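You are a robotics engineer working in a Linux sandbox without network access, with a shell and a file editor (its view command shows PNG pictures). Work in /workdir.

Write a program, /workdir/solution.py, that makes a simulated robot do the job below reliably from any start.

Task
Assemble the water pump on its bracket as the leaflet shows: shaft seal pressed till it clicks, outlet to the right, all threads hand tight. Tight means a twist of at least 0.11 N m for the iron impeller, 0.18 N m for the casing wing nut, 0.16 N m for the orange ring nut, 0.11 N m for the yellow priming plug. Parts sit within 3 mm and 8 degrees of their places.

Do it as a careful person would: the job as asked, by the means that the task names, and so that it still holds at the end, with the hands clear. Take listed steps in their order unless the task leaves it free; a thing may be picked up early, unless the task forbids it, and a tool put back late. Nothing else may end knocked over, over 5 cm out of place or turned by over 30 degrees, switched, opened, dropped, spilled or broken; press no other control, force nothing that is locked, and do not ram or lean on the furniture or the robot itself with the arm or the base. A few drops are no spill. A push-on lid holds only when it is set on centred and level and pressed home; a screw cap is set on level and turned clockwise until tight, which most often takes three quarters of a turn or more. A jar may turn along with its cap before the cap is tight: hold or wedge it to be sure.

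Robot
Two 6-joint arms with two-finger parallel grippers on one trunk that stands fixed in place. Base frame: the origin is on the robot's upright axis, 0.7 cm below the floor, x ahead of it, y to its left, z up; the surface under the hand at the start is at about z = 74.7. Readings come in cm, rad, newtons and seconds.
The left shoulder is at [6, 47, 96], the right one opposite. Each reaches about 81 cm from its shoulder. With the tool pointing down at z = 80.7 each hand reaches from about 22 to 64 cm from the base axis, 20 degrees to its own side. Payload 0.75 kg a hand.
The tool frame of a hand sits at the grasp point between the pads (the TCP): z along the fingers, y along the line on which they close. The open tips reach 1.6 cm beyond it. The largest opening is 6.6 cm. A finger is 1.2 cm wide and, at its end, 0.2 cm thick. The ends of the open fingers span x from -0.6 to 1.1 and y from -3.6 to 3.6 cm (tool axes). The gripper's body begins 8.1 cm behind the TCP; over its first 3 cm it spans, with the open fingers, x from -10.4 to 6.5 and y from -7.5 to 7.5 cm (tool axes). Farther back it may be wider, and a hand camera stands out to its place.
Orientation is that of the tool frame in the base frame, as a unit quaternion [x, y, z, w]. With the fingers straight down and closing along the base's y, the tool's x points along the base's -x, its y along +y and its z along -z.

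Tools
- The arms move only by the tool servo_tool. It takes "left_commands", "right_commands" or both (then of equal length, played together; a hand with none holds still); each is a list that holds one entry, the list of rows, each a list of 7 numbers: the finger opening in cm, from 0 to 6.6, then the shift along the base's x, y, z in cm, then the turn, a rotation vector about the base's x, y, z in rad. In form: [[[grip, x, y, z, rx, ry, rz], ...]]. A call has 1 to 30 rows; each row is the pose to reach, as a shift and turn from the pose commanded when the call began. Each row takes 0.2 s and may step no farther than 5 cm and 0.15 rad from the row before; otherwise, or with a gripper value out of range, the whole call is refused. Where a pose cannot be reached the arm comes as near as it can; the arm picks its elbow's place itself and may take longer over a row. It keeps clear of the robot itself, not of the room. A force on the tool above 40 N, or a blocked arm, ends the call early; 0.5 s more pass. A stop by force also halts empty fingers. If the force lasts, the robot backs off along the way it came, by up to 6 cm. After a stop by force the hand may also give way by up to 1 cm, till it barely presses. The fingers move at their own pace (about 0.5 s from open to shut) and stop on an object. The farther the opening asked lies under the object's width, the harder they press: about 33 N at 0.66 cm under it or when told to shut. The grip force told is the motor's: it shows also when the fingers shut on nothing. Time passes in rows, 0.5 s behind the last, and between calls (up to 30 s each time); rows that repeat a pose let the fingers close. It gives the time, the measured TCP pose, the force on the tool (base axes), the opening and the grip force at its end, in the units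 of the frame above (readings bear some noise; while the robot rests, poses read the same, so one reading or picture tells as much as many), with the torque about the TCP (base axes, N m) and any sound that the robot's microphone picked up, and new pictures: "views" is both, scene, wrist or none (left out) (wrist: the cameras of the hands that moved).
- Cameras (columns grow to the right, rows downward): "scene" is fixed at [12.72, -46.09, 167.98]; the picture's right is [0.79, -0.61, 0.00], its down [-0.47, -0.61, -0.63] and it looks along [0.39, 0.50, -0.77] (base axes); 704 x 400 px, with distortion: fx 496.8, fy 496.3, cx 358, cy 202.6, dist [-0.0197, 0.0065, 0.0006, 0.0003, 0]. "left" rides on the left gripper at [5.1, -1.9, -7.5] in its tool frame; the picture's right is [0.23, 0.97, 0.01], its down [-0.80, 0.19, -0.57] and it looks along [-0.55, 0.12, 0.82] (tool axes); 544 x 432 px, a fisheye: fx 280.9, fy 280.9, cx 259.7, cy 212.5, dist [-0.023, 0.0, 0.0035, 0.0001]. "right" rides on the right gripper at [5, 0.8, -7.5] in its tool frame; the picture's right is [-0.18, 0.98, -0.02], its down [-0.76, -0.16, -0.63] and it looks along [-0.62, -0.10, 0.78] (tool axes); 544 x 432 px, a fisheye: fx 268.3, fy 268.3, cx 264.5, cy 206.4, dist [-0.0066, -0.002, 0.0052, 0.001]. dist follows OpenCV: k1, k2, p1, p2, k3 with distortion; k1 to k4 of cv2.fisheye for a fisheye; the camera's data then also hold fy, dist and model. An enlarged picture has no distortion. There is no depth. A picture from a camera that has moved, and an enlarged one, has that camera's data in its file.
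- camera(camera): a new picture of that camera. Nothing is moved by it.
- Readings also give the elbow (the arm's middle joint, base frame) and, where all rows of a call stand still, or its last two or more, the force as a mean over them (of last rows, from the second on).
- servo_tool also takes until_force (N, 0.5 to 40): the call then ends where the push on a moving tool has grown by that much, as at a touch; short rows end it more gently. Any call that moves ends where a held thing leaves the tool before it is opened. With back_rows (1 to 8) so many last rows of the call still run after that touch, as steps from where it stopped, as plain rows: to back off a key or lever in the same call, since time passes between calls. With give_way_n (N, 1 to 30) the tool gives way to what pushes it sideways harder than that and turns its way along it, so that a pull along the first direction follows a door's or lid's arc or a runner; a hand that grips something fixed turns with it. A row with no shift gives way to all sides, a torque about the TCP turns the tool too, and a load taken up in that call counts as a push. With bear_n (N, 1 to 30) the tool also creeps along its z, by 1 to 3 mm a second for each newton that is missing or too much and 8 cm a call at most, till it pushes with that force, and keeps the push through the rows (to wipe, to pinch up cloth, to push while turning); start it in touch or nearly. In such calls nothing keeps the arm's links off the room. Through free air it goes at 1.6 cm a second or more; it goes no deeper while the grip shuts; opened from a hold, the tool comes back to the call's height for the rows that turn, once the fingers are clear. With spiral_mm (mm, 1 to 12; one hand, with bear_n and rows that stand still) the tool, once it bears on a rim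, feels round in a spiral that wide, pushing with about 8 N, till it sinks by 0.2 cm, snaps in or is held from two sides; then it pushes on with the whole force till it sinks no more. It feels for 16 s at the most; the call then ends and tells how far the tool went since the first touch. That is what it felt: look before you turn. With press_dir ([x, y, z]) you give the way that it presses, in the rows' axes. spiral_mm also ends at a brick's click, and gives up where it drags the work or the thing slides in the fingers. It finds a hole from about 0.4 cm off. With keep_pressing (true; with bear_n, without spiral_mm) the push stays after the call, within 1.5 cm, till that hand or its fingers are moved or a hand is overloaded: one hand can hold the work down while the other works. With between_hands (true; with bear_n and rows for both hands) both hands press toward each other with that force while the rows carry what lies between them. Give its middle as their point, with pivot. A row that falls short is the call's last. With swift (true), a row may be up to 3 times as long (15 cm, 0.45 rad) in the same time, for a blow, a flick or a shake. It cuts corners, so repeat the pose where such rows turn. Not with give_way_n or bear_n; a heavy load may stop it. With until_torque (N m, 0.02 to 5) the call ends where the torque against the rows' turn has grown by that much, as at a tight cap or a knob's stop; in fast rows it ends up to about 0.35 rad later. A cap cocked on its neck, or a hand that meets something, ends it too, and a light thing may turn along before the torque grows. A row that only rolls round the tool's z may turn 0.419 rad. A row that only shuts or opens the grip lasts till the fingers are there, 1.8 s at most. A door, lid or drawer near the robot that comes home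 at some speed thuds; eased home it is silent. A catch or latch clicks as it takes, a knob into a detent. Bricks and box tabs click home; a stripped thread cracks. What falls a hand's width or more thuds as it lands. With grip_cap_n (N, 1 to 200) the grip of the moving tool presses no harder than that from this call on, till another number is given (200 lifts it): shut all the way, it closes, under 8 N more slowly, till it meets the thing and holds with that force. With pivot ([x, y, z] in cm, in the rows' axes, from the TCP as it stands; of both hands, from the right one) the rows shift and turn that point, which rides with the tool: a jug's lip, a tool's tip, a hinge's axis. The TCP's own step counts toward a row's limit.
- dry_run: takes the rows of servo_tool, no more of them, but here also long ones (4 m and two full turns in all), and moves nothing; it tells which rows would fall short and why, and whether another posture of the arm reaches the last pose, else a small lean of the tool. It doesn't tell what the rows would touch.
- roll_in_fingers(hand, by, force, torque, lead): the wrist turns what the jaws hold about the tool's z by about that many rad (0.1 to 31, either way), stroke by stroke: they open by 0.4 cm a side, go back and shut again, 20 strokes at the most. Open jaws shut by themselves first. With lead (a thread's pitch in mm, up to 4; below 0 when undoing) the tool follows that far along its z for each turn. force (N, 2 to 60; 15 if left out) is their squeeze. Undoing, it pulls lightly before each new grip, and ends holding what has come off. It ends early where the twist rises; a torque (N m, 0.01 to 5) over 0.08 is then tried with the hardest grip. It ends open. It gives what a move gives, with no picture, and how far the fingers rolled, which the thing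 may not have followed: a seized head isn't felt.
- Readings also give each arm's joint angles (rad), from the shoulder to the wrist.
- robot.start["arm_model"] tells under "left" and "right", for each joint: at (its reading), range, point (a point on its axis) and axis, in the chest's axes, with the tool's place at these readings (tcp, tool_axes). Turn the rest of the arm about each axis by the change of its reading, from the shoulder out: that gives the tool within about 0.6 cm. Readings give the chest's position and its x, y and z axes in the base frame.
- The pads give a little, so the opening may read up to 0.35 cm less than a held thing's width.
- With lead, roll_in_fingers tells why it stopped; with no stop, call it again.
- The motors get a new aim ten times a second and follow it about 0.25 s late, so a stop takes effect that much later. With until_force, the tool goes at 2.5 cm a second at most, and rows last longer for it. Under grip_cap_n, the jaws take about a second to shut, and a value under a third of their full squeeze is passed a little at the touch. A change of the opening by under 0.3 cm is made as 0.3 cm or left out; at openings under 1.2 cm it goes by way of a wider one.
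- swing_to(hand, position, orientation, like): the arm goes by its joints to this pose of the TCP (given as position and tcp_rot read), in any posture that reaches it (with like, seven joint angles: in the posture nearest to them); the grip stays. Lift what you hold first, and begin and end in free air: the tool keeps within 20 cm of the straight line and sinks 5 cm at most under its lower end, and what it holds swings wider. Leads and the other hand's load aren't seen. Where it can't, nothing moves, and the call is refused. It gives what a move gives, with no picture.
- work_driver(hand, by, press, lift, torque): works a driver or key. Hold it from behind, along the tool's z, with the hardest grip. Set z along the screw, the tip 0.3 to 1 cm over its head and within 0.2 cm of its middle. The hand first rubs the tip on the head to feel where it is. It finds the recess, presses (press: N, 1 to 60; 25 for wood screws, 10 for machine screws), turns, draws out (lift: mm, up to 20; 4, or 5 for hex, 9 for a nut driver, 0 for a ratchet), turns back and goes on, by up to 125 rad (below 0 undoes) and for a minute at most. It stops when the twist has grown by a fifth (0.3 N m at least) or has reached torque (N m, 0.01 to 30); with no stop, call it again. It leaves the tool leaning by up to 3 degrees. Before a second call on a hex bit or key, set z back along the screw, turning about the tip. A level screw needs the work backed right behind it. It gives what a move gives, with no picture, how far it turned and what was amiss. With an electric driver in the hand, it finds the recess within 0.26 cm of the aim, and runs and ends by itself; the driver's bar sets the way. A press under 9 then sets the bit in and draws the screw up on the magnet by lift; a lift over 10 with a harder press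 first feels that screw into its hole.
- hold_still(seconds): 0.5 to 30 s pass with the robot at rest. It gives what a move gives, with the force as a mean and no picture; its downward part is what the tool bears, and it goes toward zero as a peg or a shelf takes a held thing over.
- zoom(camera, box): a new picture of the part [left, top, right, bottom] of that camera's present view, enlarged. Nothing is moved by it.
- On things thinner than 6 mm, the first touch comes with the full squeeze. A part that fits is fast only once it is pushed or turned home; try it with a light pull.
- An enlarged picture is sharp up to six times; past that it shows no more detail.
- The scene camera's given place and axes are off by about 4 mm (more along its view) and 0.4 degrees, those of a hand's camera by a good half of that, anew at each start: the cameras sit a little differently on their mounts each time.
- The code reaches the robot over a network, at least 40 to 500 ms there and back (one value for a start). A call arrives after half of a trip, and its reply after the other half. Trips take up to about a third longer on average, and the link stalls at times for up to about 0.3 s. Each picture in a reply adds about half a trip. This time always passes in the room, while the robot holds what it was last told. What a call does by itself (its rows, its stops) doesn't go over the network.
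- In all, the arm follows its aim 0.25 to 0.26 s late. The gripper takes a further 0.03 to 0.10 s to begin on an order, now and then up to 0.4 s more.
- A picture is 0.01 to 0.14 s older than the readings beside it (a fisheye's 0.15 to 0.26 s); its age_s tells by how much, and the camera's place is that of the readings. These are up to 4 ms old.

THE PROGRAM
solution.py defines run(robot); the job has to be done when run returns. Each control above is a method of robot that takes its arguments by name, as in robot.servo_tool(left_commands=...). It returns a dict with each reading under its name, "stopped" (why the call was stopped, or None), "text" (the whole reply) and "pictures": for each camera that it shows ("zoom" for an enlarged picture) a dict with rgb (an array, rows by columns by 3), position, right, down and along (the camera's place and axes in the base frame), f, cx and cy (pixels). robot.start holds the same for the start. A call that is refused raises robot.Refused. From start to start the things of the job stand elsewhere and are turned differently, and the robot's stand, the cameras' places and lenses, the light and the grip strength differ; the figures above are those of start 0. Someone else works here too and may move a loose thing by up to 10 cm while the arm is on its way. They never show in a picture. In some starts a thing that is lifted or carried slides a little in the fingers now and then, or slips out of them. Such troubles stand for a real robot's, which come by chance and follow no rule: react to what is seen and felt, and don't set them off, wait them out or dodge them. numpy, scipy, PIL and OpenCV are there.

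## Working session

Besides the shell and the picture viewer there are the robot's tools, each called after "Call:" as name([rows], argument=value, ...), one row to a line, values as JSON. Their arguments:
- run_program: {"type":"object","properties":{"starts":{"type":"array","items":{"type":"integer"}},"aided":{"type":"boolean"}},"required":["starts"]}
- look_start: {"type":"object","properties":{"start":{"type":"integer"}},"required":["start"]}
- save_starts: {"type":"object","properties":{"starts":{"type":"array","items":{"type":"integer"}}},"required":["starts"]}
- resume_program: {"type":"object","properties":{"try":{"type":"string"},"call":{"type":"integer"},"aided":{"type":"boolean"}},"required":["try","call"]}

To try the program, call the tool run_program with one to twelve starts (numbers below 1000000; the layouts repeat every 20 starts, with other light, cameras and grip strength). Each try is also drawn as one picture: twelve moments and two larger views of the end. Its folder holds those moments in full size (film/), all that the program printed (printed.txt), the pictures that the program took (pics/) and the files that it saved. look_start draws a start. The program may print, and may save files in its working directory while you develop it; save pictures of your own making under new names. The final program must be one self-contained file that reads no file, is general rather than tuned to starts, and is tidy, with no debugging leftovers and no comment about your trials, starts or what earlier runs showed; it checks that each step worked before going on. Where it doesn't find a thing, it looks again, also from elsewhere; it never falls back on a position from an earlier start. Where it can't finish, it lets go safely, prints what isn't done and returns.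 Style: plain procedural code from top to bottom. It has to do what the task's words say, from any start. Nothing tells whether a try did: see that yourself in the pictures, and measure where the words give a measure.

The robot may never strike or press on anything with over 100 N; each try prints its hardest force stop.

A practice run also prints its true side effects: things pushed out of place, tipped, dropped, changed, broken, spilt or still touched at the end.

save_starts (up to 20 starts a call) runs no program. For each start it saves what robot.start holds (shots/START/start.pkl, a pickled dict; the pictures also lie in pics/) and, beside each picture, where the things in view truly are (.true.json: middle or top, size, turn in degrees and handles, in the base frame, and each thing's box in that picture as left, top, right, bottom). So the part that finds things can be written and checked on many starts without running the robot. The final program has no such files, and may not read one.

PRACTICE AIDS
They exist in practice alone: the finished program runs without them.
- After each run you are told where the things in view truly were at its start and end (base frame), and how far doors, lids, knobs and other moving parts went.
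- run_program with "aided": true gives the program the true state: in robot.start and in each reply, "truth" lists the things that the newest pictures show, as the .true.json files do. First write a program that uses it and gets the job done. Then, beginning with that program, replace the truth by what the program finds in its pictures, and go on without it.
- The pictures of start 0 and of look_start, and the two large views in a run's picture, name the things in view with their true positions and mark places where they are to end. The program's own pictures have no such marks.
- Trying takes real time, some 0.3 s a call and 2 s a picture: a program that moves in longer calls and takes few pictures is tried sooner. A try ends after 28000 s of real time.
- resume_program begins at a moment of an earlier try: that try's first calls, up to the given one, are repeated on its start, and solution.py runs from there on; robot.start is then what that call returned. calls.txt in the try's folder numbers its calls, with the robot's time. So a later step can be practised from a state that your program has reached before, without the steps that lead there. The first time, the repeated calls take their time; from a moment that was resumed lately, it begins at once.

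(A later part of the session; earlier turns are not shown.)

```bash
cd /workdir/dev; cat src/40_plan.py src/45_handle.py
```

```text
# ---------------------------------------------------------------- choosing grips

ALL_ROUND = np.arange(24) * np.pi / 12


def pinch(height, width, depth, floor, directions=range(0, 180, 15), price=0.0, aside=0.0, tipped=0.0):
    """A way to hold a part: at that height and width, that deep between the fingers, which stay above the floor."""
    directions = np.radians(np.r_[directions, np.add(directions, 180)])
    return dict(height=height, width=width, depth=depth, floor=floor, directions=directions, price=price, aside=aside, tipped=tipped)


PINCHES = {
    "seal": [pinch(0.7, 2.45, 0.4, 0.15)],
    "shim": [pinch(0.1, 2.23, 0.1, -0.01)],
    "impeller": [pinch(2.05, 1.92, 0.45, 1.48)],
    "gasket": [pinch(0.15, 0.6, 0.15, -0.01, aside=side) for side in (4.9, -4.9)],
    "diffuser": [pinch(4.2, 3.04, 0.6, 3.4)],
    "neck ring": [pinch(0.32, 4.48, 0.25, 0.04)],
    "casing": [pinch(5.7, 4.0, 0.8, 4.5)],
    "wing nut": [pinch(0.6, 1.2, 0.3, 0.15, [-20, -10, 0, 10, 20]),
                 *[pinch(0.6, 1.25, 0.3, 0.25, [-20, 20], 1.5, tipped=angle) for angle in (0.17, -0.17)],
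                 pinch(1.05, 2.85, 0.55, 0.2, [90], 0.5), pinch(1.05, 2.8, 0.55, 0.2, [80, 100, 110], 1.0),
                 *[pinch(1.05, 2.85, 0.55, 0.3, [80, 100], 2.0, tipped=angle) for angle in (0.14, -0.14)],
                 pinch(1.05, 2.85, 0.08, 0.2, [90], 2.5)],
    "washer": [pinch(0.125, 2.2, 0.125, -0.01)],
    "plug": [pinch(2.25, 0.5, 0.5, 1.6, [0]), pinch(2.5, 0.5, 0.3, 1.6, [0], 1.0), pinch(2.25, 0.75, 0.5, 1.6, [-10, 10], 1.5),
             pinch(2.2, 2.18, 0.5, 1.6, [90], 1.0), pinch(2.2, 2.18, 0.5, 1.6, [80, 100], 1.5),
             pinch(1.28, 2.25, 0.4, -1, price=2.0), pinch(1.43, 2.85, 0.3, -1, [0], 3.0, tipped=QUARTER)],
    "valve": [pinch(1.7, 1.58, 0.45, 1.15)],
    "hose tail": [pinch(3.2, 2.4, 0.8, 0.6)],
    "ring nut": [pinch(1.1, 5.16, 0.6, 0.3)],
}


@cache
def grips_of(kind):
    """Tool poses in the part's own frame, the widths that they hold, and how poor they are."""
    size, found = ROOM["size"], []
    for way in PINCHES[kind]:
        direction, lean = combinations(way["directions"], np.r_[-3.1:-1.25:0.2, -1.2:1.25:0.1, 1.3:3.2:0.2])
        sine = abs(np.sin(lean))
        too_low = np.maximum(way["depth"] * np.maximum(np.cos(lean), 0) + 0.5 * sine - way["height"] + way["floor"], 0)
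        to_corner = np.minimum(too_low / (sine + 1e-6), 1.3 * sine)
        spot = TIP + np.c_[to_corner * np.sign(lean), np.full(len(lean), way["aside"] * size), too_low - to_corner * sine - way["depth"]]
        tools = (frame(np.outer(direction, UP), UP * way["height"] * size) @ spin(0, way["tipped"]) @ spin(1, np.pi - lean)
                 @ frame(shift=-spot))
        points = gripper_points(way["width"] * size + 0.2)
        fits = distance_to(kind, np.eye(4), carry_points(tools, points[points[:, 2] > -4][::2])).min(1) > -0.02
        found.append((tools[fits], np.full(fits.sum(), way["width"] * size), way["price"] + 6 * (to_corner * sine)[fits]))
    return [np.concatenate(column) for column in zip(*found)]


def grip_costs(hand, kind, pose, lift=1.5):
    """For each grip on the part at that pose, how awkward it is there and that much higher, the things around it aside."""
    tools = pose @ grips_of(kind)[0]
    lowest = skin_of(kind, pose)[:, 2].min()
    corners = np.vstack([piece["corners"].reshape(-1, 3) for piece in SHAPES["gripper"]])
    fine = ((tools[:, 2, 2] < -0.3) & (abs(tools[:, 2, 1]) < 0.45)
            & (carry_points(tools, corners)[..., 2].min(1) > np.clip(lowest, ROOM["bench"], ROOM["bench"] + 1) + 0.5)
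            & (carry_points(tools, TIP + [[0.5, 0, 0], [-0.5, 0, 0]])[..., 2].min(1) > lowest - 0.1))
    costs = np.full(len(tools), np.inf)
    costs[fine] = (np.maximum(strain(hand, tools[fine]), strain(hand, shifted(tools[fine], lift * UP)))
                   + 1.5 * np.arccos(-tools[fine, 2, 2].clip(-1)) ** 2 + 12 * tools[fine, 2, 1] ** 2)
    return costs


def free_spot(name):
    """The best empty place on the bench that both hands reach."""
    spots = np.column_stack(combinations(np.arange(29, 43, 1.5), np.arange(-15, 15.1, 1.5), [ROOM["bench"] + 1]))
    merit = np.minimum(room_at(spots, name, 14) - radius_of(kind_of(name)), 7) - 0.2 * norm(spots[:, :2] - [34, 0], axis=1)
    return spots[merit.argmax()] - UP


def resting_poses(name):
    """Poses in which the part can be set down on an empty place, to be taken anew."""
    kind, pose = BODY[name]["kind"], BODY[name]["pose"]
    lies = ([frame(shift=-middle_of(kind, pose)) @ pose] * bool(tilt_of(pose) > 0.8) + [np.eye(4)] * (kind != "plug")
            + [spin(0, 1.7), spin(0, -1.7)] * bool(tilt_of(pose) > 2.3))
    spot = free_spot(name)
    return np.concatenate([frame(np.outer(ALL_ROUND[::2], UP), spot - UP * skin_of(kind, lie)[:, 2].min()) @ lie
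                           for lie in lies or [np.eye(4)]])


def plan_carry(name, seats, askew=0.0):
    """The part's next move, to a seat or to a stop on the bench: its cost, the hand, the grip and its width, and the goal."""
    kind, lying = BODY[name]["kind"], BODY[name]["pose"]
    pose = turned(lying, middle_of(kind, lying), askew)
    tools, widths, prices = grips_of(kind)
    goals = np.concatenate([seats, resting_poses(name)])
    ends = np.concatenate([shifted(seats, 0.7 * SEATS[kind][2] * UP), goals[len(seats):]])
    taking = np.array([grip_costs(hand, kind, pose) for hand in HANDS]) + prices
    giving = np.array([[grip_costs(hand, kind, goal, SEATS[kind][1] + 0.7) for hand in HANDS] for goal in goals])
    if kind in TIGHT:
        giving[:len(seats)] += sum(np.minimum(np.roll(giving[:len(seats)], back, 0), 4) for back in (1, 2, 3, 4)) / 4
    known = {}

    def cramped(place, grip):
        tool = place @ tools[grip]
        key = (np.round(tool, 2) + 0.0).tobytes(), widths[grip]
        if key not in known:
            known[key] = price_of(crowding(shifted(tool, np.outer([0, 1.2, 2.5], UP)), widths[grip] + [0, 0.8], name).max())
            if known[key] < 20:
                screens = standing(name) + gripper_solids(shifted(tool, UP / 2), widths[grip])[:2]
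                seen = in_sight(skin_of(kind, place)[::9] + UP / 2, carry_points(tool, [5, 0, -7.5]) + UP / 2, screens)
                known[key] += 6 * (1 - seen.mean()) ** 2
        return known[key]

    onward = np.zeros(len(goals))
    for stop in range(len(seats), len(goals)):
        cost = cheapest(giving[:len(seats)] + giving[stop] + prices, lambda seat, _, grip: cramped(ends[seat], grip), 12)[1]
        onward[stop] = bool(len(seats)) * (3 + min(cost, 30)) + 0.3 * tilt_of(goals[stop])
    index, cost = cheapest(giving + taking + onward[:, None, None],
                           lambda goal, _, grip: cramped(pose, grip) + (cramped(pose, grip) < 20 and cramped(ends[goal], grip)), 3000)
    if len(seats): say('plan', name, askew, index and (HANDS[index[1]], bool(index[0] < len(seats)), np.degrees(np.pi - tilt_of(np.array([pose, goals[index[0]]]) @ tools[index[2]])).round(), widths[index[2]].round(1)), cost, 'checks', len(known))
    goal, side, grip = index or (0, 0, 0)
    return cost + 15 * abs(askew), HANDS[side], inv(lying) @ pose @ tools[grip], widths[grip] + 2 * abs(askew), goals[goal]


def choose_move(name, seats):
    """Plan the part's next move; one that lies awkwardly may be gripped askew, so that the fingers turn it into line."""
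    move = plan_carry(name, seats)
    if move[0] > 12 and (tilt_of(BODY[name]["pose"]) > 0.3 or kind_of(name) in WINGED):
        move = min([move, *(plan_carry(name, seats, askew) for askew in (0.25, -0.25, 0.55, -0.55))], key=itemgetter(0))
    return move


# ---------------------------------------------------------------- taking and setting down

STIFFNESS = np.array([43.0, 265, 600, 600, 600, 600])    # of the joints, in N m per rad


def squeeze(hand, opening):
    play(hand, [ARM[hand]["aim"]] * 2, opening)


def same_turn(kind, pose, like):
    """The pose turned about the part's own axis, as far as that changes nothing, to be nearest the other one."""
    turn = inv(pose) @ like
    angle = np.arctan2(turn[1, 0] - turn[0, 1], turn[0, 0] + turn[1, 1])
    return pose @ spin(2, angle - wrapped(angle, 2 * np.pi if kind == "casing" else np.pi if kind in WINGED else 1e-6))


def sway_of(view, screen):
    """How far from its known place the pump shows in this picture."""
    return fit(assembly(), [view], np.repeat([0.001, 0.08], 3), [screen], (6, 3, 1.5))[0]


def sight(hand, name, reach, on_pump=False):
    """Measure anew where the part is. Returns whether it was seen."""
    body = BODY[name]
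    kind, old = body["kind"], body["pose"]
    view = close_up(hand, skin_of(kind, old), reach + 0.6 + on_pump)
    if on_pump:
        view["pose"] = inv(sway_of(view, (kind, old))) @ view["pose"]
    guesses = turned(old, middle_of(kind, old), np.arange(-3, 5) * np.pi / 8 if kind in WINGED else 0.0)
    others = [(other["kind"], other["pose"]) for other in BODY.values() if other is not body]
    pose, likeness = recognise(kind, guesses, [view], [reach, reach, 0.25 if on_pump else 0.12], others)
    if not on_pump or likeness < -0.1: say('sight', name, twist_between(old, same_turn(kind, pose, old)) * [57, 57, 57, 10, 10, 10], likeness)
    show('sight', view, [(kind, pose)], standing(name))
    seen = likeness > (-0.22 if on_pump else -0.15)
    if seen:
        body["pose"] = same_turn(kind, pose, old)
    return seen


def levelled(pose):
    """The pose stood upright if it nearly is."""
    return frame(UP * yaw_of(pose), pose[:3, 3]) if tilt_of(pose) < 0.08 else pose


def depth_of(body, tool):
    """How far the finger tips are below the top of the part."""
    return skin_of(body["kind"], body["pose"])[:, 2].max() - carry_points(tool, TIP)[2]


def take(hand, name, grip, width):
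    """Go to the part, grip it and lift it."""
    body = BODY[name]
    kind = body["kind"]
    above = depth_of(body, body["pose"] @ grip) + 0.6
    travel(hand, raised(hand, levelled(body["pose"]) @ grip, above + 1.2), width + 1.0)
    for reach, height in ((0.8, above), (0.25, min(above, 0.45))):
        if not sight(hand, name, reach):
            raise Setback(f"the {name} is not where it was")
        goal = levelled(body["pose"]) @ grip
        sink(hand, shifted(goal, height * UP), 0.5)
        settle(hand, shifted(goal, height * UP), 0.08)
    thin = solid(kind)["high"][2] < 0.7 and kind != "gasket"
    left = sink(hand, shifted(goal, -(0.05 + 0.15 * thin) * UP), 0.2)
    say('at grip', left, tip_miss(hand, goal) * 10, LINK['readings'][hand + '_contact_force'][2])
    squeeze(hand, width - 0.25 if kind == "neck ring" else 0)
    say('gap', gap_of(hand), width, LINK['readings'][hand + '_gripper_force'])
    if not 0.3 * width < gap_of(hand) < width + 0.3:
        raise Setback(f"the fingers have missed the {name}")
    held = inv(tool_pose(hand)) @ levelled(body["pose"])
    if "force" in rise(hand, 2.5):
        raise Setback(f"the {name} does not come up")
    body.update(hand=hand, held=held)
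    if kind != "gasket":
        watch(hand)


def drooping(pose, tool):
    """The pose that the limp gasket takes between the fingers and the flange."""
    tip = carry_points(tool, TIP)
    arm = (tip - pose[:3, 3]) * [1, 1, 0]
    drop = np.clip((pose - BODY["bracket"]["pose"])[2, 3], 0, DROOP)
    return frame(np.cross(arm, UP) * drop / (2 * arm @ arm), tip) @ frame(shift=-tip) @ pose


def watch(hand, seat=None):
    """Measure how the part sits in the fingers and, given its seat, where that is from this posture."""
    body, tool = load_of(hand), tool_pose(hand)
    kind, pose = body["kind"], tool @ body["held"]
    view = close_up(hand, np.vstack([skin_of(kind, pose), skin_of(kind, pose if seat is None else seat)]), 1.0)
    if kind == "gasket":
        found, likeness = recognise(kind, drooping(pose, tool), [view], [0.5, 0.5, 0.12], assembly(), 0.02)
        found = shifted(pose, (found - drooping(pose, tool))[:3, 3] * [1, 1, 0])
    else:
        found, likeness = recognise(kind, pose, [view], [0.3, 0.3, 0.3], assembly(), 0.1)
        if likeness < -0.05:
            hinge = tool @ frame(shift=TIP)
            guesses = [turned(hinge @ spin(1, tilt) @ inv(hinge) @ pose, hinge[:3, 3], turn)
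                       for tilt, turn in zip(*combinations(np.arange(-0.8, 0.9, 0.2), [-0.35, 0, 0.35]))]
            found, likeness = max((found, likeness), recognise(kind, guesses, [view], [0.8, 0.8, 0.8], assembly(), 0.15, 4),
                                  key=itemgetter(1))
        found = same_turn(kind, fit([(kind, found)], [view], np.repeat([0.05, 0.1], 3), assembly(), (2, 1.2))[0] @ found, pose)
    play_left = max(distance_to(*finger, skin_of(kind, found)).min() for finger in gripper_solids(tool, gap_of(hand))[:2])
    change = twist_between(body['held'], inv(tool) @ found) * [57, 57, 57, 10, 10, 10]; show('watch', view, [(kind, found)], assembly())
    if seat is None or likeness < -0.25 or play_left > 0.45: say('watch', change.round(1), likeness, play_left)
    if likeness < -0.25 or play_left > 0.45 or gap_of(hand) < 0.15:
        raise Setback(f"the {kind} is not seen in the fingers")
    body.update(pose=found, held=inv(tool) @ found)
    if seat is None:
        return None
    seen = sway_of(view, (kind, found)) @ seat
    say('watch', change.round(1), likeness, 'sway', ((seen - seat)[:3, 3] * 10).round(1), 'off', (twist_between(seen, found) * [57, 57, 57, 10, 10, 10]).round(1))
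    if kind == "plug" and in_sight(skin_of("washer", BODY["washer"]["pose"]), view["pose"][:3, 3],
                                   [(kind, found), *hands_in(view)]).mean() > 0.5:
        if not (sight(hand, "washer", 0.4, True) and on_guide("washer", 0.45)):
            raise Setback("the washer has shifted")
        say('washer', (BODY["washer"]["pose"] - seats_of('washer')[0])[:3, 3] * 10)
    return seen


def let_go(hand, opening=None):
    """Open the fingers, by default just as far as the held part needs."""
    body = load_of(hand)
    if body:
        body.update(hand=None, pose=tool_pose(hand) @ body["held"])
    squeeze(hand, opening or gap_of(hand) + {"neck ring": 2.4, "gasket": 0.5}.get(body and body["kind"], 1.0))


def set_down(hand, goal):
    body = load_of(hand)
    tool = goal @ inv(body["held"])
    travel(hand, raised(hand, tool, 1.2))
    sink(hand, shifted(tool, -0.3 * UP), 0.25, 0.3)
    let_go(hand)
    rise(hand, depth_of(body, tool_pose(hand)) + 2)


def insert(hand, name, seat):
    """Lower the held part over its guide until it is down and centred."""
    body = BODY[name]
    _, height, enough, lowest = np.multiply(SEATS[body["kind"]], ROOM["size"])

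    def tool_for(above):
        lead = (BODY["washer"]["pose"] - seat)[:3, 3] * [1, 1, 0] if name == "plug" and above > 0.8 else 0
        tool = shifted(seen, above * UP + lead) @ inv(body["held"])
        if tool[2, 2] > -0.25 or norm(wrist_offset(hand, tool)) > 60 or crowding(shifted(tool, UP), gap_of(hand), name) > 1.2:
            raise Setback(f"the {name} has turned in the fingers")
        return tool

    seen = seat
    travel(hand, raised(hand, tool_for(0), height + 1.5))
    seen = watch(hand, seat)
    for count in range(14):
        follow(hand, joints_for(hand, tool_for(height + 0.8)), pace=1.0)
        sink(hand, tool_for(height + 0.35), 0.3)
        seen = shifted(watch(hand, seat), spin(2, 2.4 * count)[:3, 0] * 0.015 * max(count - 3, 0) * (height > enough))
        settle(hand, tool_for(height + 0.2), 0.05, 8)
        say('aligned', (tip_miss(hand, tool_for(height)) * 10).round(1))
        for above, step, steer in ((height - 0.15, 0.15, 0.7), (height - 0.45, 0.15, 0.7), (lowest, 0.3, 0.4)):
            if sink(hand, tool_for(max(above, lowest)), step, steer) > 0.2 or above <= lowest:
                break
        say('down', (tip_miss(hand, tool_for(0)) * 10).round(1), LINK['readings'][hand + '_contact_force'])
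        seen = watch(hand, seat)
        *aside, height = (body["pose"] - seen)[:3, 3]
        if height < enough and (name not in CENTRED or norm(aside) < CENTRED[name] * (0.6 + 0.05 * count)):
            return
    raise Setback(f"the {name} does not go on")


def press_home(hand):
    """Bear down on the held part, each time harder or a little to another side, until it is heard to snap in."""
    aim, joints, tip = ARM[hand]["aim"], joints_now(hand), frame(shift=TIP)
    levers = twist_between(forward(hand, joints) @ tip, forward(hand, joints + 1e-4 * np.eye(6)) @ tip)[:, 3:] / 1e-2
    for count, force in enumerate((20, 20, 23, 23, 26, 26, 29, 32)):
        push = spin(2, joints[0] + 2.4 * (count - 1))[:3, :3] @ [-5 * (count > 0), 0, -force]
        shares = np.interp(np.arange(28), [0, 15, 19, 26], [0, 1, 1, 0])
        if play(hand, forward(hand, inverse(hand, aim) + np.outer(shares, levers @ push / STIFFNESS))):
            play(hand, aim)
        say('press', force, LINK['heard'], LINK['readings'][hand + '_position'], LINK['readings'][hand + '_contact_force'])
        if LINK["heard"].endswith(("snap", "click")):
            return
        rise(hand, 0.5)
        play(hand, aim)
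    raise Setback("the seal has not clicked")


def nudge_gasket(seat):
    """Push the gasket off the lip: set the shut fingers beside it where it stands out, and open them."""
    body = BODY["gasket"]
    tools, _, prices = grips_of("gasket")
    off = (body["pose"] - seat)[:3, 3] * [1, 1, 0]
    outward = unit((carry_points(seat @ tools, [TIP])[:, 0] - seat[:3, 3]) * [1, 1, 0])
    goals = shifted(seat @ tools, outward * (0.8 + norm(off)) + 0.06 * UP)
    costs = np.array([grip_costs(hand, "gasket", seat) for hand in HANDS]) + prices + 30 * (1 - outward @ unit(off))
    index, cost = cheapest(costs, lambda _, grip: price_of(
        crowding(shifted(goals[grip], np.outer([0.4, 2, 4], UP)), [0, 1.2], "gasket").max()))
    if cost > 25:
        raise Setback("no finger gets beside the gasket")
    hand, goal = HANDS[index[0]], goals[index[1]]
    travel(hand, raised(hand, goal, 1.5), 0)
    sink(hand, goal, 0.3)
    for _ in range(8):
        if 0.12 < norm(tip_miss(hand, goal) * [1, 1, 2]) < 1:
            trim(hand, goal)
    say('nudge', hand, off * 10, cost, tip_miss(hand, goal) * 10)
    squeeze(hand, 1.0 + 2 * norm(off))
    squeeze(hand, 0)
    rise(hand, 5, FULL_OPEN / 4)
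    return hand
```

```bash
cd /workdir/dev; cat src/50_screw.py src/60_job.py devtail.py e10.py ed.py; ls
```

```text
# ---------------------------------------------------------------- threads

NOTCH = np.pi / 36    # strokes are planned in steps of this angle
TIGHT = {"impeller": 0.11, "wing nut": 0.18, "plug": 0.11, "ring nut": 0.16}    # N m
MARGIN = 0.13    # by how much a single reading of the twist has to be higher


def free_opening(kind):
    """The opening at which the fingers can turn round the part."""
    return grips_of(kind)[1][abs(grips_of(kind)[0][:, 2, 1]) < 0.1].max() + 1.0


def idle_turns(kind):
    """For each grip, through what angle it may slip before it drives the part by its wings."""
    tools, widths, _ = grips_of(kind)
    ahead = tools[:, 0, 1] * tools[:, 1, 1]
    return np.maximum(0.9 - ahead * np.where(widths > 2, 6, 1), 0) * (widths > 1) * (kind in WINGED)


def stroke_lengths(hand, name, place):
    """For each turn of the part at that place and each grip, through what angle the hand can turn it clockwise."""
    tools, widths, _ = grips_of(kind_of(name))
    poses = (frame(np.outer(NOTCH * np.arange(72), UP), place + 0.15 * UP)[:, None] @ tools).reshape(-1, 4, 4)
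    _, first, same = np.unique(np.round(poses.reshape(-1, 16), 3) + 0.0, axis=0, return_index=True, return_inverse=True)
    fine = (strain(hand, shifted(poses[first], UP)) < 2.5) & (poses[first, 2, 2] < -0.52) & (abs(poses[first, 2, 1]) < 0.2)
    fine[fine] = crowding(poses[first[fine]], free_opening(kind_of(name)), name) < 0.85
    for width in set(widths):
        own = fine & (widths[first % len(tools)] == width)
        fine[own] = crowding(poses[first[own]], width, name) < 0.85
    fine = fine[same].reshape(72, -1)
    return NOTCH * (np.cumprod([np.roll(fine, back, 0) for back in range(37)], 0).sum(0) - 1)


def regrip(hand, body, goal, width):
    """Shut the fingers anew on a part that sits on its thread. Returns whether they hold it as they should."""
    opening = free_opening(body["kind"])
    if norm(tip_miss(hand, goal)) > 1.5:
        travel(hand, raised(hand, goal, depth_of(body, goal) + 1), opening)
    else:
        start, end = tool_pose(hand), shifted(goal, 0.25 * UP)
        joints = np.linspace(inverse(hand, start), inverse(hand, end), 20)
        tips = np.linspace(carry_points(shifted(start, 0.2 * UP), TIP), carry_points(end, TIP), 20)
        way = shifted(forward(hand, joints), tips - carry_points(forward(hand, joints), [TIP])[:, 0])
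        follow(hand, joints_for(hand, way), opening, trust=0.6)
    sink(hand, shifted(goal, 0.15 * UP), 0.5)
    settle(hand, goal, 0.13, 5)
    squeeze(hand, 0)
    if abs(gap_of(hand) - width + 0.1) < 0.4:
        body.update(hand=hand, held=inv(goal) @ body["pose"])
    else:
        say('REGRIP failed', gap_of(hand), width, tip_miss(hand, goal) * 10)
        squeeze(hand, opening)
    return body["hand"] == hand


def stroke(hand, body, angle, pace):
    """Turn the held part clockwise about its upright axis and let go under load. Returns the twist that it stood."""
    axis, gap = body["pose"][:3, 3], gap_of(hand)
    way = turned(shifted(body["pose"] @ inv(body["held"]), -0.15 * UP), axis, np.linspace(0, -angle, 30))
    held_up = "torque" in follow(hand, joints_for(hand, way[1:]), pace=pace, trust=0.0, until_torque=TIGHT[body["kind"]] + MARGIN)
    if held_up:
        follow(hand, joints_for(hand, turned(tool_pose(hand), axis, -0.08)), trust=0.0)
    say('twist', hand, round(np.degrees(angle)), 'lean', round(np.degrees(np.pi - tilt_of(way[0]))), 'err', (twist_between(way[-1], tool_pose(hand)) * [57, 57, 57, 10, 10, 10]).round(1), 'Fz', LINK['readings'][hand + '_contact_force'][2], 'Mz', LINK['readings'][hand + '_moment'][2], 'gap', gap, gap_of(hand))
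    twist = (LINK["readings"][hand + "_moment"][2] + MARGIN * held_up) * (gap_of(hand) > gap - 0.35)
    let_go(hand, free_opening(body["kind"]))
    body["pose"] = frame(UP * yaw_of(body["pose"]), axis)
    return twist


def screw_home(hand, name, seat):
    """Turn the part down its thread, stroke by stroke, until it is tight. Returns the hand that did it."""
    body, axis = BODY[name], seat[:3, 3]
    kind = body["kind"]
    tools, widths, prices = grips_of(kind)
    lengths = np.array([stroke_lengths(own, name, axis) for own in HANDS])
    gains = 2 * np.sqrt(np.clip(lengths - idle_turns(kind), 0, 1.6)) + 0.3 * lengths
    merits = np.where(lengths > 0, gains - 0.4 * prices - 1.5 * (np.pi - tilt_of(tools)) ** 2, -np.inf)
    say('strokes', np.degrees(lengths.max(2).max(1)), 'least', np.degrees((lengths - idle_turns(kind)).max(2).min(1)))
    twists, firm, unseen = [0.1], 0, 0
    for _ in range(90):
        height, notch = body["pose"][2, 3] - axis[2], round(yaw_of(body["pose"]) / NOTCH) % 72
        body["pose"] = frame(UP * yaw_of(body["pose"]), axis + height * UP)
        if body["hand"]:
            side, grip = HANDS.index(hand), norm(tools - inv(body["held"]), axis=(1, 2)).argmin()
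        else:
            choices = merits[:, notch] + 0.7 * np.array([[own == hand] for own in HANDS])
            if choices.max() == -np.inf:
                raise Setback(f"no grip can turn the {name}")
            side, grip = np.unravel_index(choices.argmax(), choices.shape)
            hand = HANDS[side]
        firm_before, firm = firm, 0
        if body["hand"] or regrip(hand, body, turned(body["pose"], axis, -0.03) @ tools[grip], widths[grip]):
            slow = height < 0.25
            twists.append(stroke(hand, body, np.clip(lengths[side, notch, grip], 0.2, 1.8 if slow else 3.1), 0.5 if slow else 1.0))
            spare = twists[-1] - np.median(twists[:12]) - TIGHT[kind]
            firm = (firm_before + 1 + 2 * spare / MARGIN) * (spare > 0)
        if not sight(hand, name, 0.1, True):
            rise(hand, depth_of(body, tool_pose(hand)) + 1.5)
            unseen += not sight(hand, name, 0.3, True)
        say('TORQUE', twists[-1] - np.median(twists[:12]), firm, 'height', body['pose'][2, 3] - axis[2], 'tilt', round(np.degrees(tilt_of(body['pose']))), 'yaw', round(np.degrees(yaw_of(body['pose']))), near_truth(body))
        if unseen > 1 or not on_guide(name):
            raise Setback(f"the {name} is not on its thread")
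        if firm >= 3 and body["pose"][2, 3] - axis[2] < min(0.15 + 0.02 * firm, 0.35):
            return hand
        if abs(wrapped(yaw_of(body["pose"]) - notch * NOTCH)) < 0.1:
            merits[side, notch, norm(tools - tools[grip], axis=(1, 2)) < 0.6] -= 0.3
    raise Setback(f"the {name} does not get tight")


# ---------------------------------------------------------------- the job

# per kind, in heights: its seat over the flange; and over that seat, where it meets its guide, the highest at which it is down,
# and how far it is lowered
SEATS = {"seal": (0, 2.5, 0.6, 0.25), "shim": (1.16, 1.34, 0.6, 0), "impeller": (1.4, 1.14, 0.85, 0), "gasket": (0, 2.2, 1.2, 0.9),
         "diffuser": (0, 2.8, 0.2, -0.2), "neck ring": (3.2, 1.77, 0.5, 0), "casing": (0.3, 5.7, 0.3, -0.2),
         "wing nut": (4.6, 1.4, 1.15, 0), "washer": (4.63, 0.1, 0.3, 0), "plug": (3.72, 1.13, 0.65, 0),
         "valve": (6.31, 0.72, 0.3, -0.2), "hose tail": (7.33, 1.25, 0.3, -0.2), "ring nut": (5.96, 4.03, 0.85, 0)}
NO_SEATS = np.zeros((0, 4, 4))
CENTRED = {"gasket": 0.13, "washer": 0.28}    # parts that nothing guides, and how far off centre they may lie


def seats_of(name):
    """The poses in which the part may end."""
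    kind = kind_of(name)
    place = UP * SEATS[kind][0] + (PORT * [1, 1, 0] if kind in ("washer", "plug") else 0)
    if kind == "wing nut":
        place = carry_points(spin(2, STUD_ANGLES[int(name[-1]) - 1]), place + [STUD_CIRCLE, 0, 0])
    return BODY["bracket"]["pose"] @ frame(np.outer([0] if kind == "casing" else ALL_ROUND, UP), place * ROOM["size"])


def on_guide(name, reach=0.3):
    """Whether the part stands upright over its seat, as low as it gets by itself."""
    pose = BODY[name]["pose"]
    *aside, height = (pose - seats_of(name)[0])[:3, 3]
    return norm(aside) < reach and -0.5 < height < SEATS[kind_of(name)][2] + 0.1 and tilt_of(pose) < 0.25


def carry(name, seats=NO_SEATS):
    """Take the part to one of the seats and return the hand that holds it there, or else set it down on an empty place."""
    cost, hand, grip, width, goal = choose_move(name, seats)
    if cost > 55:
        raise Setback(f"no grip reaches the {name}")
    take(hand, name, grip, width)
    if any(np.allclose(goal, seat) for seat in seats):
        LINK["heard"] = ""
        insert(hand, name, goal)
        return hand
    set_down(hand, goal)
    look_again(name)
    return None


def confirm(hand, name, seat):
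    """Draw the hand back and see whether the part sits in its place."""
    body = BODY[name]
    rise(hand, max(depth_of(body, tool_pose(hand)) + 2.5, 0.5))
    if name == "gasket":
        squeeze(hand, 3)
        body["pose"] = seat
    if not sight(hand, name, 0.4, True):
        raise Setback(f"the {name} is not seen in its place")
    say('SEATED', name, (twist_between(seat, body['pose']) * [57, 57, 0, 10, 10, 10]).round(1), near_truth(body))
    *aside, height = (body["pose"] - seat)[:3, 3]
    return norm(aside) < CENTRED.get(name, 0.25) and height < 0.3 and tilt_of(body["pose"]) < 0.025 + 0.1 * (name != "gasket")


def mount(name):
    """Take the part one move further: to a stop on the bench, or into its place, made fast and seen to sit there."""
    body, seat = BODY[name], seats_of(name)[0]
    kind = body["kind"]
    if kind in TIGHT and on_guide(name) or kind == "gasket" and on_guide(name, 0.7):
        hand = min(HANDS, key=lambda hand: norm((tool_pose(hand) - seat)[:3, 3]))
    elif not (hand := carry(name, seats_of(name))):
        return
    if kind == "seal":
        press_home(hand)
    if kind in TIGHT:
        hand = screw_home(hand, name, seat)
    elif body["hand"]:
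        let_go(hand)
    for _ in range(8):
        if confirm(hand, name, seat) or kind in TIGHT:
            place = body["pose"] if kind == "washer" else seat
            body.update(mounted=True, pose=frame(UP * yaw_of(body["pose"] if kind in WINGED else seat), place[:3, 3]))
            return
        if kind != "gasket" or not on_guide(name, 0.7):
            break
        hand = nudge_gasket(seat)
    raise Setback(f"the {name} does not sit in its place")


def cost_if(name, supposed):
    """How hard the part would be to take if other parts were at the supposed poses."""
    actual = {other: BODY[other] for other in supposed if other in BODY and other != name}
    BODY.update({other: dict(body, pose=supposed[other]) for other, body in actual.items()})
    cost = choose_move(name, NO_SEATS)[0]
    BODY.update(actual)
    return min(cost, 60)


def hindrances(name):
    """Loose parts that are better moved first: they bar the way to this one, or the casing would bar the way to them."""
    place = (seats_of(name)[0] if name == "casing" else BODY[name]["pose"])[:3, 3]
    near = [other for other in left_over()[1:] if other in BODY and norm(BODY[other]["pose"][:3, 3] - place) < 20]
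    if name == "casing":
        pump = {other: seats_of(other)[0] for other in ("casing", "hose tail")}
        return [other for other in near if cost_if(other, pump) > cost_if(other, {}) + 2]
    cost = cost_if(name, {})
    return [other for other in near if cost > 15 and cost_if(name, {other: np.eye(4)}) + cost_if(other, {}) < cost - 8]


def look_again(name):
    """Forget the part unless a close look finds it where it is thought to be."""
    inspect(name, BODY.pop(name)["pose"], 2)


def find_again(name):
    """Go over the whole bench again for a part that is not where it was thought to be."""
    for hand in HANDS:
        park(hand)
    views = survey("left") + survey("right")
    layer_at = layers_of(views)
    if not (search(name, views, layer_at, False) or search(name, views, layer_at, True)):
        raise Setback(f"the {name} is not to be seen")
    ROOM["edges"] = raised_edges(views)
    map_obstacles()


def lay_down(hand, name):
    """Lift the held part off the pump and put it on the bench."""
    held = BODY[name]["held"]
    BODY[name]["pose"] = tool_pose(hand) @ held
    if not rise(hand, SEATS[kind_of(name)][1] + 1):
        places = resting_poses(name)
        tools = places @ inv(held)
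        set_down(hand, places[np.argmin(strain(hand, tools) + tools[:, 2, 2] + 3 * crowding(tools, gap_of(hand), name) ** 2)])


def free_hands():
    """Put down what is held, unless it is on its thread, and draw both hands up."""
    for name, body in BODY.items():
        if body["hand"] and gap_of(body["hand"]) > 0.15 and not (body["kind"] in TIGHT and on_guide(name)):
            attempt(lay_down, body["hand"], name)
    for hand in HANDS:
        if load_of(hand) or tool_pose(hand)[2, 3] < ROOM["bench"] + 20:
            let_go(hand)
            rise(hand, 4)


def check_washer():
    """The washer lies loose until the plug is through it: see that it is still in its place."""
    look_again("washer")
    if "washer" in BODY:
        BODY["washer"]["mounted"] = on_guide("washer", 0.38)


def attempt(step, *arguments):
    """Carry out a step. Returns whether it worked."""
    try:
        step(*arguments)
    except (Setback, LINK["robot"].Refused) as trouble:
        say('SETBACK', trouble)
        return False
    return True


def assemble():
    """Mount the parts in the leaflet's order; after a setback, look where things are and try anew."""
    tries = dict.fromkeys(ORDER, 0)
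    while left_over() and tries[left_over()[0]] < 12:
        name, step = left_over()[0], mount
        if name not in BODY:
            step = find_again
        elif movable := [other for other in hindrances(name) if tries[other] < 2]:
            name, step = movable[0], carry
        tries[name] += 1
        dump(f'{name} {step.__name__}')
        if not attempt(step, name):
            attempt(free_hands)
            if name in BODY:
                attempt(look_again, name)
            if left_over()[0] == "plug" and not ("plug" in BODY and on_guide("plug")):
                attempt(check_washer)


def left_over():
    return [name for name in ORDER if not BODY.get(name, {}).get("mounted")]


def run(robot):
    begin(robot)
    try:
        if any(attempt(take_stock) for _ in range(3)):
            assemble()
    finally:
        attempt(free_hands)
        for hand in HANDS:
            attempt(park, hand)
        print("Not mounted: " + ", ".join(left_over()) if left_over() else "The pump is assembled.")


# ---------------------------------------------------------------- dev only
import pickle, time, traceback, sys, os, resource, copy
np.set_printoptions(precision=2, suppress=True, linewidth=170)
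DEV = dict(n=0, t0=time.time(), log=None, truth={}, pics=0)
_command = command
def command(name, **arguments):
    reply = _command(name, **arguments)
    DEV['n'] += 1
    DEV['pics'] += len(reply.get('pictures') or {})
    if reply.get('truth'): DEV['truth'] = reply['truth']
    if DEV['log']:
        slim = {k: v for k, v in reply.items() if k != 'pictures'}
        slim['pictures'] = {c: {a: b for a, b in p.items() if a != 'rgb'} for c, p in (reply.get('pictures') or {}).items()}
        pickle.dump((DEV['n'], name, arguments, slim), DEV['log']); DEV['log'].flush()
    return reply
def say(*a):
    line = ' '.join(f'{x:.2f}' if isinstance(x, float) else str(x) for x in a)
    if DEV.get('out'):
        DEV['out'].write(f"[{DEV['n']} c{time.process_time():.0f}] {line}\n"); DEV['out'].flush()
    else: print(line)
def pack(v):
    return dict({k: x for k, x in v.items() if k not in ('rgb', 'soft', 'energy', 'flat')}, jpg=cv2.imencode('.png', v['rgb'])[1])
_run = run
def run(robot):
    DEV['log'] = open('log.pkl', 'wb'); DEV['out'] = open('out.txt', 'w'); DEV['truth'] = robot.start.get('truth')
    pickle.dump(robot.start, DEV['log'])
    try:
        experiment(robot)
    except BaseException:
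        say(traceback.format_exc()); print(traceback.format_exc()[-400:])
    print(f"real {time.time()-DEV['t0']:.0f} cpu {time.process_time():.0f} pics {DEV['pics']} mem {resource.getrusage(0).ru_maxrss//1024}")

def draw(v, solids, screens=(), col=(255, 0, 255), im=None, count=1200):
    im = v['rgb'].copy() if im is None else im
    for p in visible_edges(solids, v, screens, count)[1]: cv2.circle(im, tuple((p * 16).round().astype(int)), 10, col, -1, cv2.LINE_AA, 4)
    return im
KINDS={'brass shim':'shim','cream diffuser':'diffuser','red neck ring':'neck ring','check valve':'valve','grey hose tail':'hose tail','green plug washer':'washer','shaft seal':'seal','iron impeller':'impeller','orange ring nut':'ring nut','large casing gasket':'gasket','blue pump casing':'casing','casing wing nut':'wing nut','yellow priming plug':'plug'}

_as_view = as_view
def as_view(camera, picture): return dict(_as_view(camera, picture), n=DEV['n'])
def slim(v): return {k: x for k, x in v.items() if k not in ('rgb', 'soft', 'energy', 'flat')}
def show(tag, view, solids, screens=()):
    if DEV['log']:
        with open('shows.pkl', 'ab') as f: pickle.dump((tag, slim(view), solids, screens, ROOM['size']), f)
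def dump(tag):
    R = dict(ROOM, views=[slim(v) for v in ROOM.get('views', [])])
    pickle.dump((ARM, R, BODY, DEV['n']), open(f"state_{DEV['n']}.pkl", 'wb')); say('STATE', tag)
def restore(robot, path):
    A, R, B, DEV['n'] = pickle.load(open(path, 'rb')); ARM.update(A); ROOM.update(R); BODY.clear(); BODY.update(B); LINK.update(robot=robot, readings=robot.start, heard="")
def tail(r): return ' | '.join(l[:130] for l in r['text'].split('\n') if (l.startswith(('heard', 'stopped', 'note')) or ':' not in l[:24]) and 'joints allow' not in l)
def true_of(word): return [(t['centre'], t.get('turn'), t.get('size')) for t in (DEV['truth'] or []) if word in t['name']]
def near_truth(body):
    T = [t for t in (DEV['truth'] or []) if KINDS.get(t['name']) == body['kind']]
    t = min(T, key=lambda t: norm(body['pose'][:3, 3] - t['centre']), default=None)
    return (t['centre'], t.get('yaw'), t.get('tilt')) if t else ''
def experiment(robot):
    _run(robot)
def sub(path, old, new):
    import glob
    path = glob.glob(f'/workdir/dev/src/{path}*')[0] if path[0].isdigit() else '/workdir/dev/' + path
    s=open(path).read(); assert s.count(old)==1, (path, old, s.count(old)); open(path,'w').write(s.replace(old,new))
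def put(text):
    """replace top-level functions by name"""
    import glob, re
    for block in re.split(r'\n\n\n(?=def |@)', text.strip()):
        name = re.search(r'def (\w+)', block).group(1)
        for path in sorted(glob.glob('/workdir/dev/src/*.py')):
            s = open(path).read()
            m = re.search(r'^(@cache\n)?def ' + name + r'\(.*?(?=\n\n\n|\n*\Z)', s, re.S | re.M)
            if m: open(path, 'w').write(s[:m.start()] + block + s[m.end():]); last = path, block; break
        else:
            s = open(last[0]).read(); open(last[0], 'w').write(s.replace(last[1], last[1] + '\n\n\n' + block)); last = last[0], block
def cut(*names):
    import glob, re
    for name in names:
        for path in sorted(glob.glob('/workdir/dev/src/*.py')):
            s = open(path).read(); open(path, 'w').write(re.sub(r'\n\n\n(@cache\n)?def ' + name + r'\(.*?(?=\n\n\n|\n*\Z)', '', s, flags=re.S))
__pycache__
b
ba.py
build.sh
calls.py
cam.py
devtail.py
e1.py
e10.py
e2.py
e3.py
e4.py
e5.py
e6.py
e7.py
e8.py
e9.py
ed.py
fiterr.py
fiterr2.py
kin.py
lg
lib.py
m.png
m2.png
m3.png
mont.py
o0
o1
offline.py
p1.py
p2.py
par
sfm.py
sh.py
src
t.py
t1.py
t2.py
t3.py
t4.py
t5.py
t6.py
t7.py
t8.py
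t9.py
t_br.py
t_cal.py
t_cal2.py
t_det.py
t_f2.py
t_fing.py
t_hull.py
t_p1.py
t_p2.py
t_p3.py
t_p4.py
t_plan.py
t_servo.py
t_servo2.py
t_servo3.py
t_show.py
t_st.py
t_tq.py
t_trim.py
trims.npy
tune.py
```

```bash
cd /workdir/dev; cat lg; cat sh.py | head -50; ls /workdir; ls /workdir/runs 2>/dev/null | tail -5
```

```text
#!/usr/bin/env python3
"""lg RUNGLOB [regex] [a-b] [width]"""
import sys, re, glob
pat = sys.argv[2] if sys.argv[2:] and sys.argv[2] else 'SETBACK|SEATED|plan |!!|Error'
lo, hi = map(int, sys.argv[3].split('-')) if sys.argv[3:] and sys.argv[3] else (0, 10**9)
for run in sorted(glob.glob('/workdir/runs/' + sys.argv[1].replace(':', '_start'))):
    out, last = [], None
    for l in open(run + '/out.txt'):
        m = re.match(r'\[(\d+) c\d+\] (.*)', l); n, t = (int(m[1]), m[2]) if m else (n, l.strip())
        if not lo <= n <= hi or not re.search(pat, t): continue
        for a, b in [(r'array|np\.\w+64|checks.*|stopped in row \d+ |\(the readings.*|; the commanded.*|out of reach, approached as far as the arm can: row \d+ ', ''), ('the force on the tool passed its limit at', 'F'), (r' +', ' '), (r'\[ ', '['), (r'-?0\.(?=[ \]])', '0'), (r'(?<!\d)0\.', '.')]: t = re.sub(a, b, t)
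        if t[:2] == '!!' and last == t[:16]: continue
        last = t[:16]; out.append(f'{n} {t}'[:int(sys.argv[4]) if sys.argv[4:] else 150])
    if out: print('==', run.split('/')[-1]); print('\n'.join(out))
"""sh.py size cols RUN:START=filter ...: overlays. filter: tag substrings, a-b call range, or n,n,n"""
from lib import *
ims=[]; size=int(sys.argv[1])
for arg in sys.argv[3:]:
  runs,f=arg.split('=')
  for run in sorted(glob.glob('/workdir/runs/'+runs.replace(':','_start'))):
    last=None
    for tag,v,solids,screens,ROOM['size'] in shows(run):
        n=v['n']; label=f"{run.split('start')[-1]} {n} {tag} {solids[0][0] if solids else ''}"
        if any((int(x.split('-')[0])<=n<=int(x.split('-')[-1])) if x[0].isdigit() else x in label for x in f.split(',')):
            v=with_rgb(run,v); k=size/v['rgb'].shape[1]
            im=ims.pop() if last==n else cv2.resize(v['rgb'],None,fx=k,fy=k,interpolation=cv2.INTER_AREA)
            if solids and not os.environ.get('RAW'):
                for p in visible_edges(solids,v,screens,int(size*.7))[1]: cv2.circle(im,tuple((((p+.5)*k-.5)*16).round().astype(int)),6,(0,255,255) if last==n else (255,0,255),-1,cv2.LINE_AA,4)
            if last!=n: cv2.putText(im,label,(2,11),0,.4,(0,0,0),3); cv2.putText(im,label,(2,11),0,.4,(255,255,0),1)
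            ims.append(im); last=n
print(len(ims)); mont(ims[:48],'m.png',min(len(ims),int(sys.argv[2])))
__pycache__
dev
pics
runs
shots
solution.py
start0
020_start1
020_start2
020_start4
020_start5
020_start7
```

```bash
cd /workdir/dev; for s in 0 1 2 4 5; do echo "== $s"; ./lg "020:$s" 'STATE (neck|casing)' | head -4; done; ./lg '020:0' '.' 640-760 150 | head -70
```

```text
== 0
== 020_start0
676 STATE neck ring mount
711 STATE neck ring find_again
833 STATE neck ring mount
== 1
== 020_start1
655 STATE neck ring mount
694 STATE neck ring find_again
816 STATE neck ring mount
== 2
== 020_start2
735 STATE neck ring mount
767 STATE neck ring find_again
889 STATE neck ring mount
== 4
== 020_start4
793 STATE neck ring mount
822 STATE neck ring find_again
944 STATE neck ring mount
== 5
== 020_start5
578 STATE neck ring mount
621 STATE neck ring find_again
743 STATE neck ring mount
== 020_start0
642 at grip -.00 [.38 -.42 .51] 3.90
643 gap 2.91 2.97 32.90
645 watch [-.1 -.4 0 -.8 -.2 .8] .10 -.01
647 watch [-.1 0 0 0 .1 0 ] .11 sway [.1 .6 -.2] off [.5 -.2 .2 1.4 -1.4 42.3]
650 watch [0 0 0 0 0 0] .10 sway [.3 .4 0 ] off [.2 -.3 0 -.7 .1 28.8]
655 aligned [.2 .4 -1.9]
672 down [-.7 .5 -1.5] [-14.2, 14.8, 9.2]
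673 watch [0 1. 0 .7 0 -.3] .11 sway [.5 .6 .6] off [.1 0 .1 .4 -.5 1. ]
676 SEATED diffuser [-.5 -.3 0 .2 -.6 1.2] ([48.6, 1.9, 80.4], 39.0, 0)
676 STATE neck ring mount
676 plan neck ring .00 ('left', True, ([23., 23.]), (4.4)) 1.24 
678 sight neck ring [-.22 -1.17 0 .12 -.46 -1.37] .00
688 sight neck ring [-.05 1. 0 -.17 0 1.09] -.02
693 at grip .31 [-.08 -.86 -1.07] 14.80
694 gap 4.20 4.38 2.80
696 watch [-.9 -29.3 -.3 -3.6 -1.7 8.2] -.32 .32
696 SETBACK the neck ring is not seen in the fingers
711 inspect neck ring [28.97 -1.94 -.07] tilt 2.86 -.68
711 STATE neck ring find_again
```

```bash
cd /workdir/dev; ./lg '020:0' '.' 833-1300 130 | head -60; ./lg '020:1' '.' 655-900 130 | head -50; ./lg '020:5' '.' 578-820 130 | head -50
```

```text
== 020_start0
833 inspect neck ring [25.24 22.52 .11] tilt .35 .08
833 STATE neck ring mount
833 plan neck ring .00 ('left', True, ([23., 23.]), (4.4)) 1.20 
835 sight neck ring [-.68 .41 0 -1.62 .6 -1.11] .06
841 sight neck ring [-.39 .03 0 .6 -.07 .74] .02
848 at grip .29 [-1.21 -.48 -.9 ] 12.80
849 gap 4.26 4.38 4.50
851 watch [-5.9 19.5 -2.5 -2.9 2. 11.1] -.35 .68
851 SETBACK the neck ring is not seen in the fingers
866 inspect neck ring [29.5 2.89 .25] tilt 11.06 -.67
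866 STATE neck ring find_again
988 inspect neck ring [25.32 22.44 .12] tilt 1.02 .07
988 STATE neck ring mount
988 plan neck ring .00 ('left', True, ([24., 23.]), (4.4)) 1.19 
990 sight neck ring [2.76 -1.98 -.06 -.29 .15 -1.66] -.01
995 sight neck ring [-.16 -.7 -.04 .08 .32 -.17] -.04
1001 at grip .42 [-.56 -.76 -2.15] 8.30
1002 gap 4.11 4.38 .50
1004 watch [1. 3.4 .4 .4 1. 2.4] -.04 -.03
1006 watch [16.8 -39.1 5. -2.5 1.3 4.8] -.58 .35
1006 SETBACK the neck ring is not seen in the fingers
1023 inspect neck ring [29.73 2.51 -.04] tilt 6.53 -.66
1023 STATE neck ring find_again
1145 inspect neck ring [33.46 13.62 .11] tilt .28 .07
1145 STATE neck ring mount
1145 plan neck ring .00 ('left', True, ([23., 23.]), (4.4)) 1.19 
1147 sight neck ring [.73 -.02 0 -.13 -.54 -1.16] .03
1151 sight neck ring [.1 .12 0 -.31 .07 .08] .01
1156 at grip .33 [.37 -.46 -1.34] 12.10
1157 gap 4.17 4.38 3.10
1159 watch [3.4 -2.7 1.4 0 -1.8 2.1] -.01 -.03
1161 watch [12.6 -39.7 3.2 -7.1 2.2 4.1] -.59 .57
1161 SETBACK the neck ring is not seen in the fingers
1176 inspect neck ring [29.52 3.16 .26] tilt 4.79 -.66
1176 STATE neck ring find_again
1295 SETBACK the neck ring is not to be seen
1295 STATE neck ring find_again
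== 020_start1
655 SEATED diffuser [-.2 -.2 0 .4 -.2 1.6] ([50.4, 8.1, 79.6], 151.0, 0)
655 STATE neck ring mount
655 plan neck ring .00 ('left', True, ([11., 11.]), (4.4)) .88 
657 sight neck ring [.84 -.8 0 -.27 .18 -1.44] -.05
663 sight neck ring [-.25 .3 0 -.12 .3 .55] -.07
673 at grip .27 [-.32 -.33 -.66] 10.70
674 gap 4.44 4.45 5.10
676 watch [-2.5 9.1 -.5 -.4 1.1 3.2] -.05 -.01
677 !! heard: thud
679 watch [.7 -33.7 1.6 -.7 8.3 3.1] -.64 .48
679 SETBACK the neck ring is not seen in the fingers
694 inspect neck ring [29.41 -7.55 -.49] tilt 6.88 -.64
694 STATE neck ring find_again
816 inspect neck ring [50.88 24.18 .11] tilt .46 .00
816 STATE neck ring mount
816 plan neck ring .00 ('left', True, ([11., 11.]), (4.4)) .72 
818 sight neck ring [.17 .03 0 -.09 -.39 -.59] .02
822 sight neck ring [.02 .2 0 -.49 .32 -.27] -.02
832 at grip .22 [-1.33 -.27 -.23] 9.90
833 gap 4.39 4.45 4.60
835 watch [8.2 -9.2 -1.7 8.5 -5. 10.4] -.45 .67
835 SETBACK the neck ring is not seen in the fingers
850 inspect neck ring [29.35 -7.13 -.11] tilt 3.53 -.64
850 STATE neck ring find_again
== 020_start5
578 SEATED diffuser [-.5 .1 0 .2 -.6 1.6] ([48.8, -8.4, 78.8], -24.0, 0)
578 STATE neck ring mount
578 plan neck ring .00 ('right', True, ([34., 34.]), (4.3)) 2.99 
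582 sight neck ring [.17 .08 0 -.18 .01 -.02] .01
590 sight neck ring [-.14 -.22 0 .18 -.6 .45] -.02
602 at grip .25 [.01 .05 -.45] 8.40
603 gap 4.10 4.31 1.10
605 watch [-3.5 23.7 2.4 -.7 .2 .3] -.12 -.01
607 watch [-.3 3.1 .1 2.4 .4 7.5] -.32 .09
607 SETBACK the neck ring is not seen in the fingers
621 inspect neck ring [28.74 12.64 .06] tilt 2.78 -.62
621 STATE neck ring find_again
743 inspect neck ring [63.71 -12.08 0 ] tilt .30 .01
743 STATE neck ring mount
743 plan neck ring .00 ('right', True, ([34., 34.]), (4.3)) 3.09 
745 sight neck ring [.16 -.21 0 .04 .17 -1.08] .02
753 sight neck ring [.02 .15 0 -.5 -.08 1.1 ] -.03
767 at grip .25 [-.37 -1.19 -.53] 7.70
768 gap 4.08 4.31 1.70
770 watch [-3.9 23.3 2.6 -1.1 3.5 -.4] -.11 -.01
772 watch [-.3 2.5 0 -3.3 -.7 5.4] -.29 .12
772 SETBACK the neck ring is not seen in the fingers
785 inspect neck ring [32.02 4.16 .46] tilt 4.90 -.62
785 STATE neck ring find_again
```

```bash
cd /workdir/dev; RAW=1 python3 sh.py 260 5 020:0=678-696 020:1=655-694,816-880 020:5=578-620,743-800
```

```text
25
```

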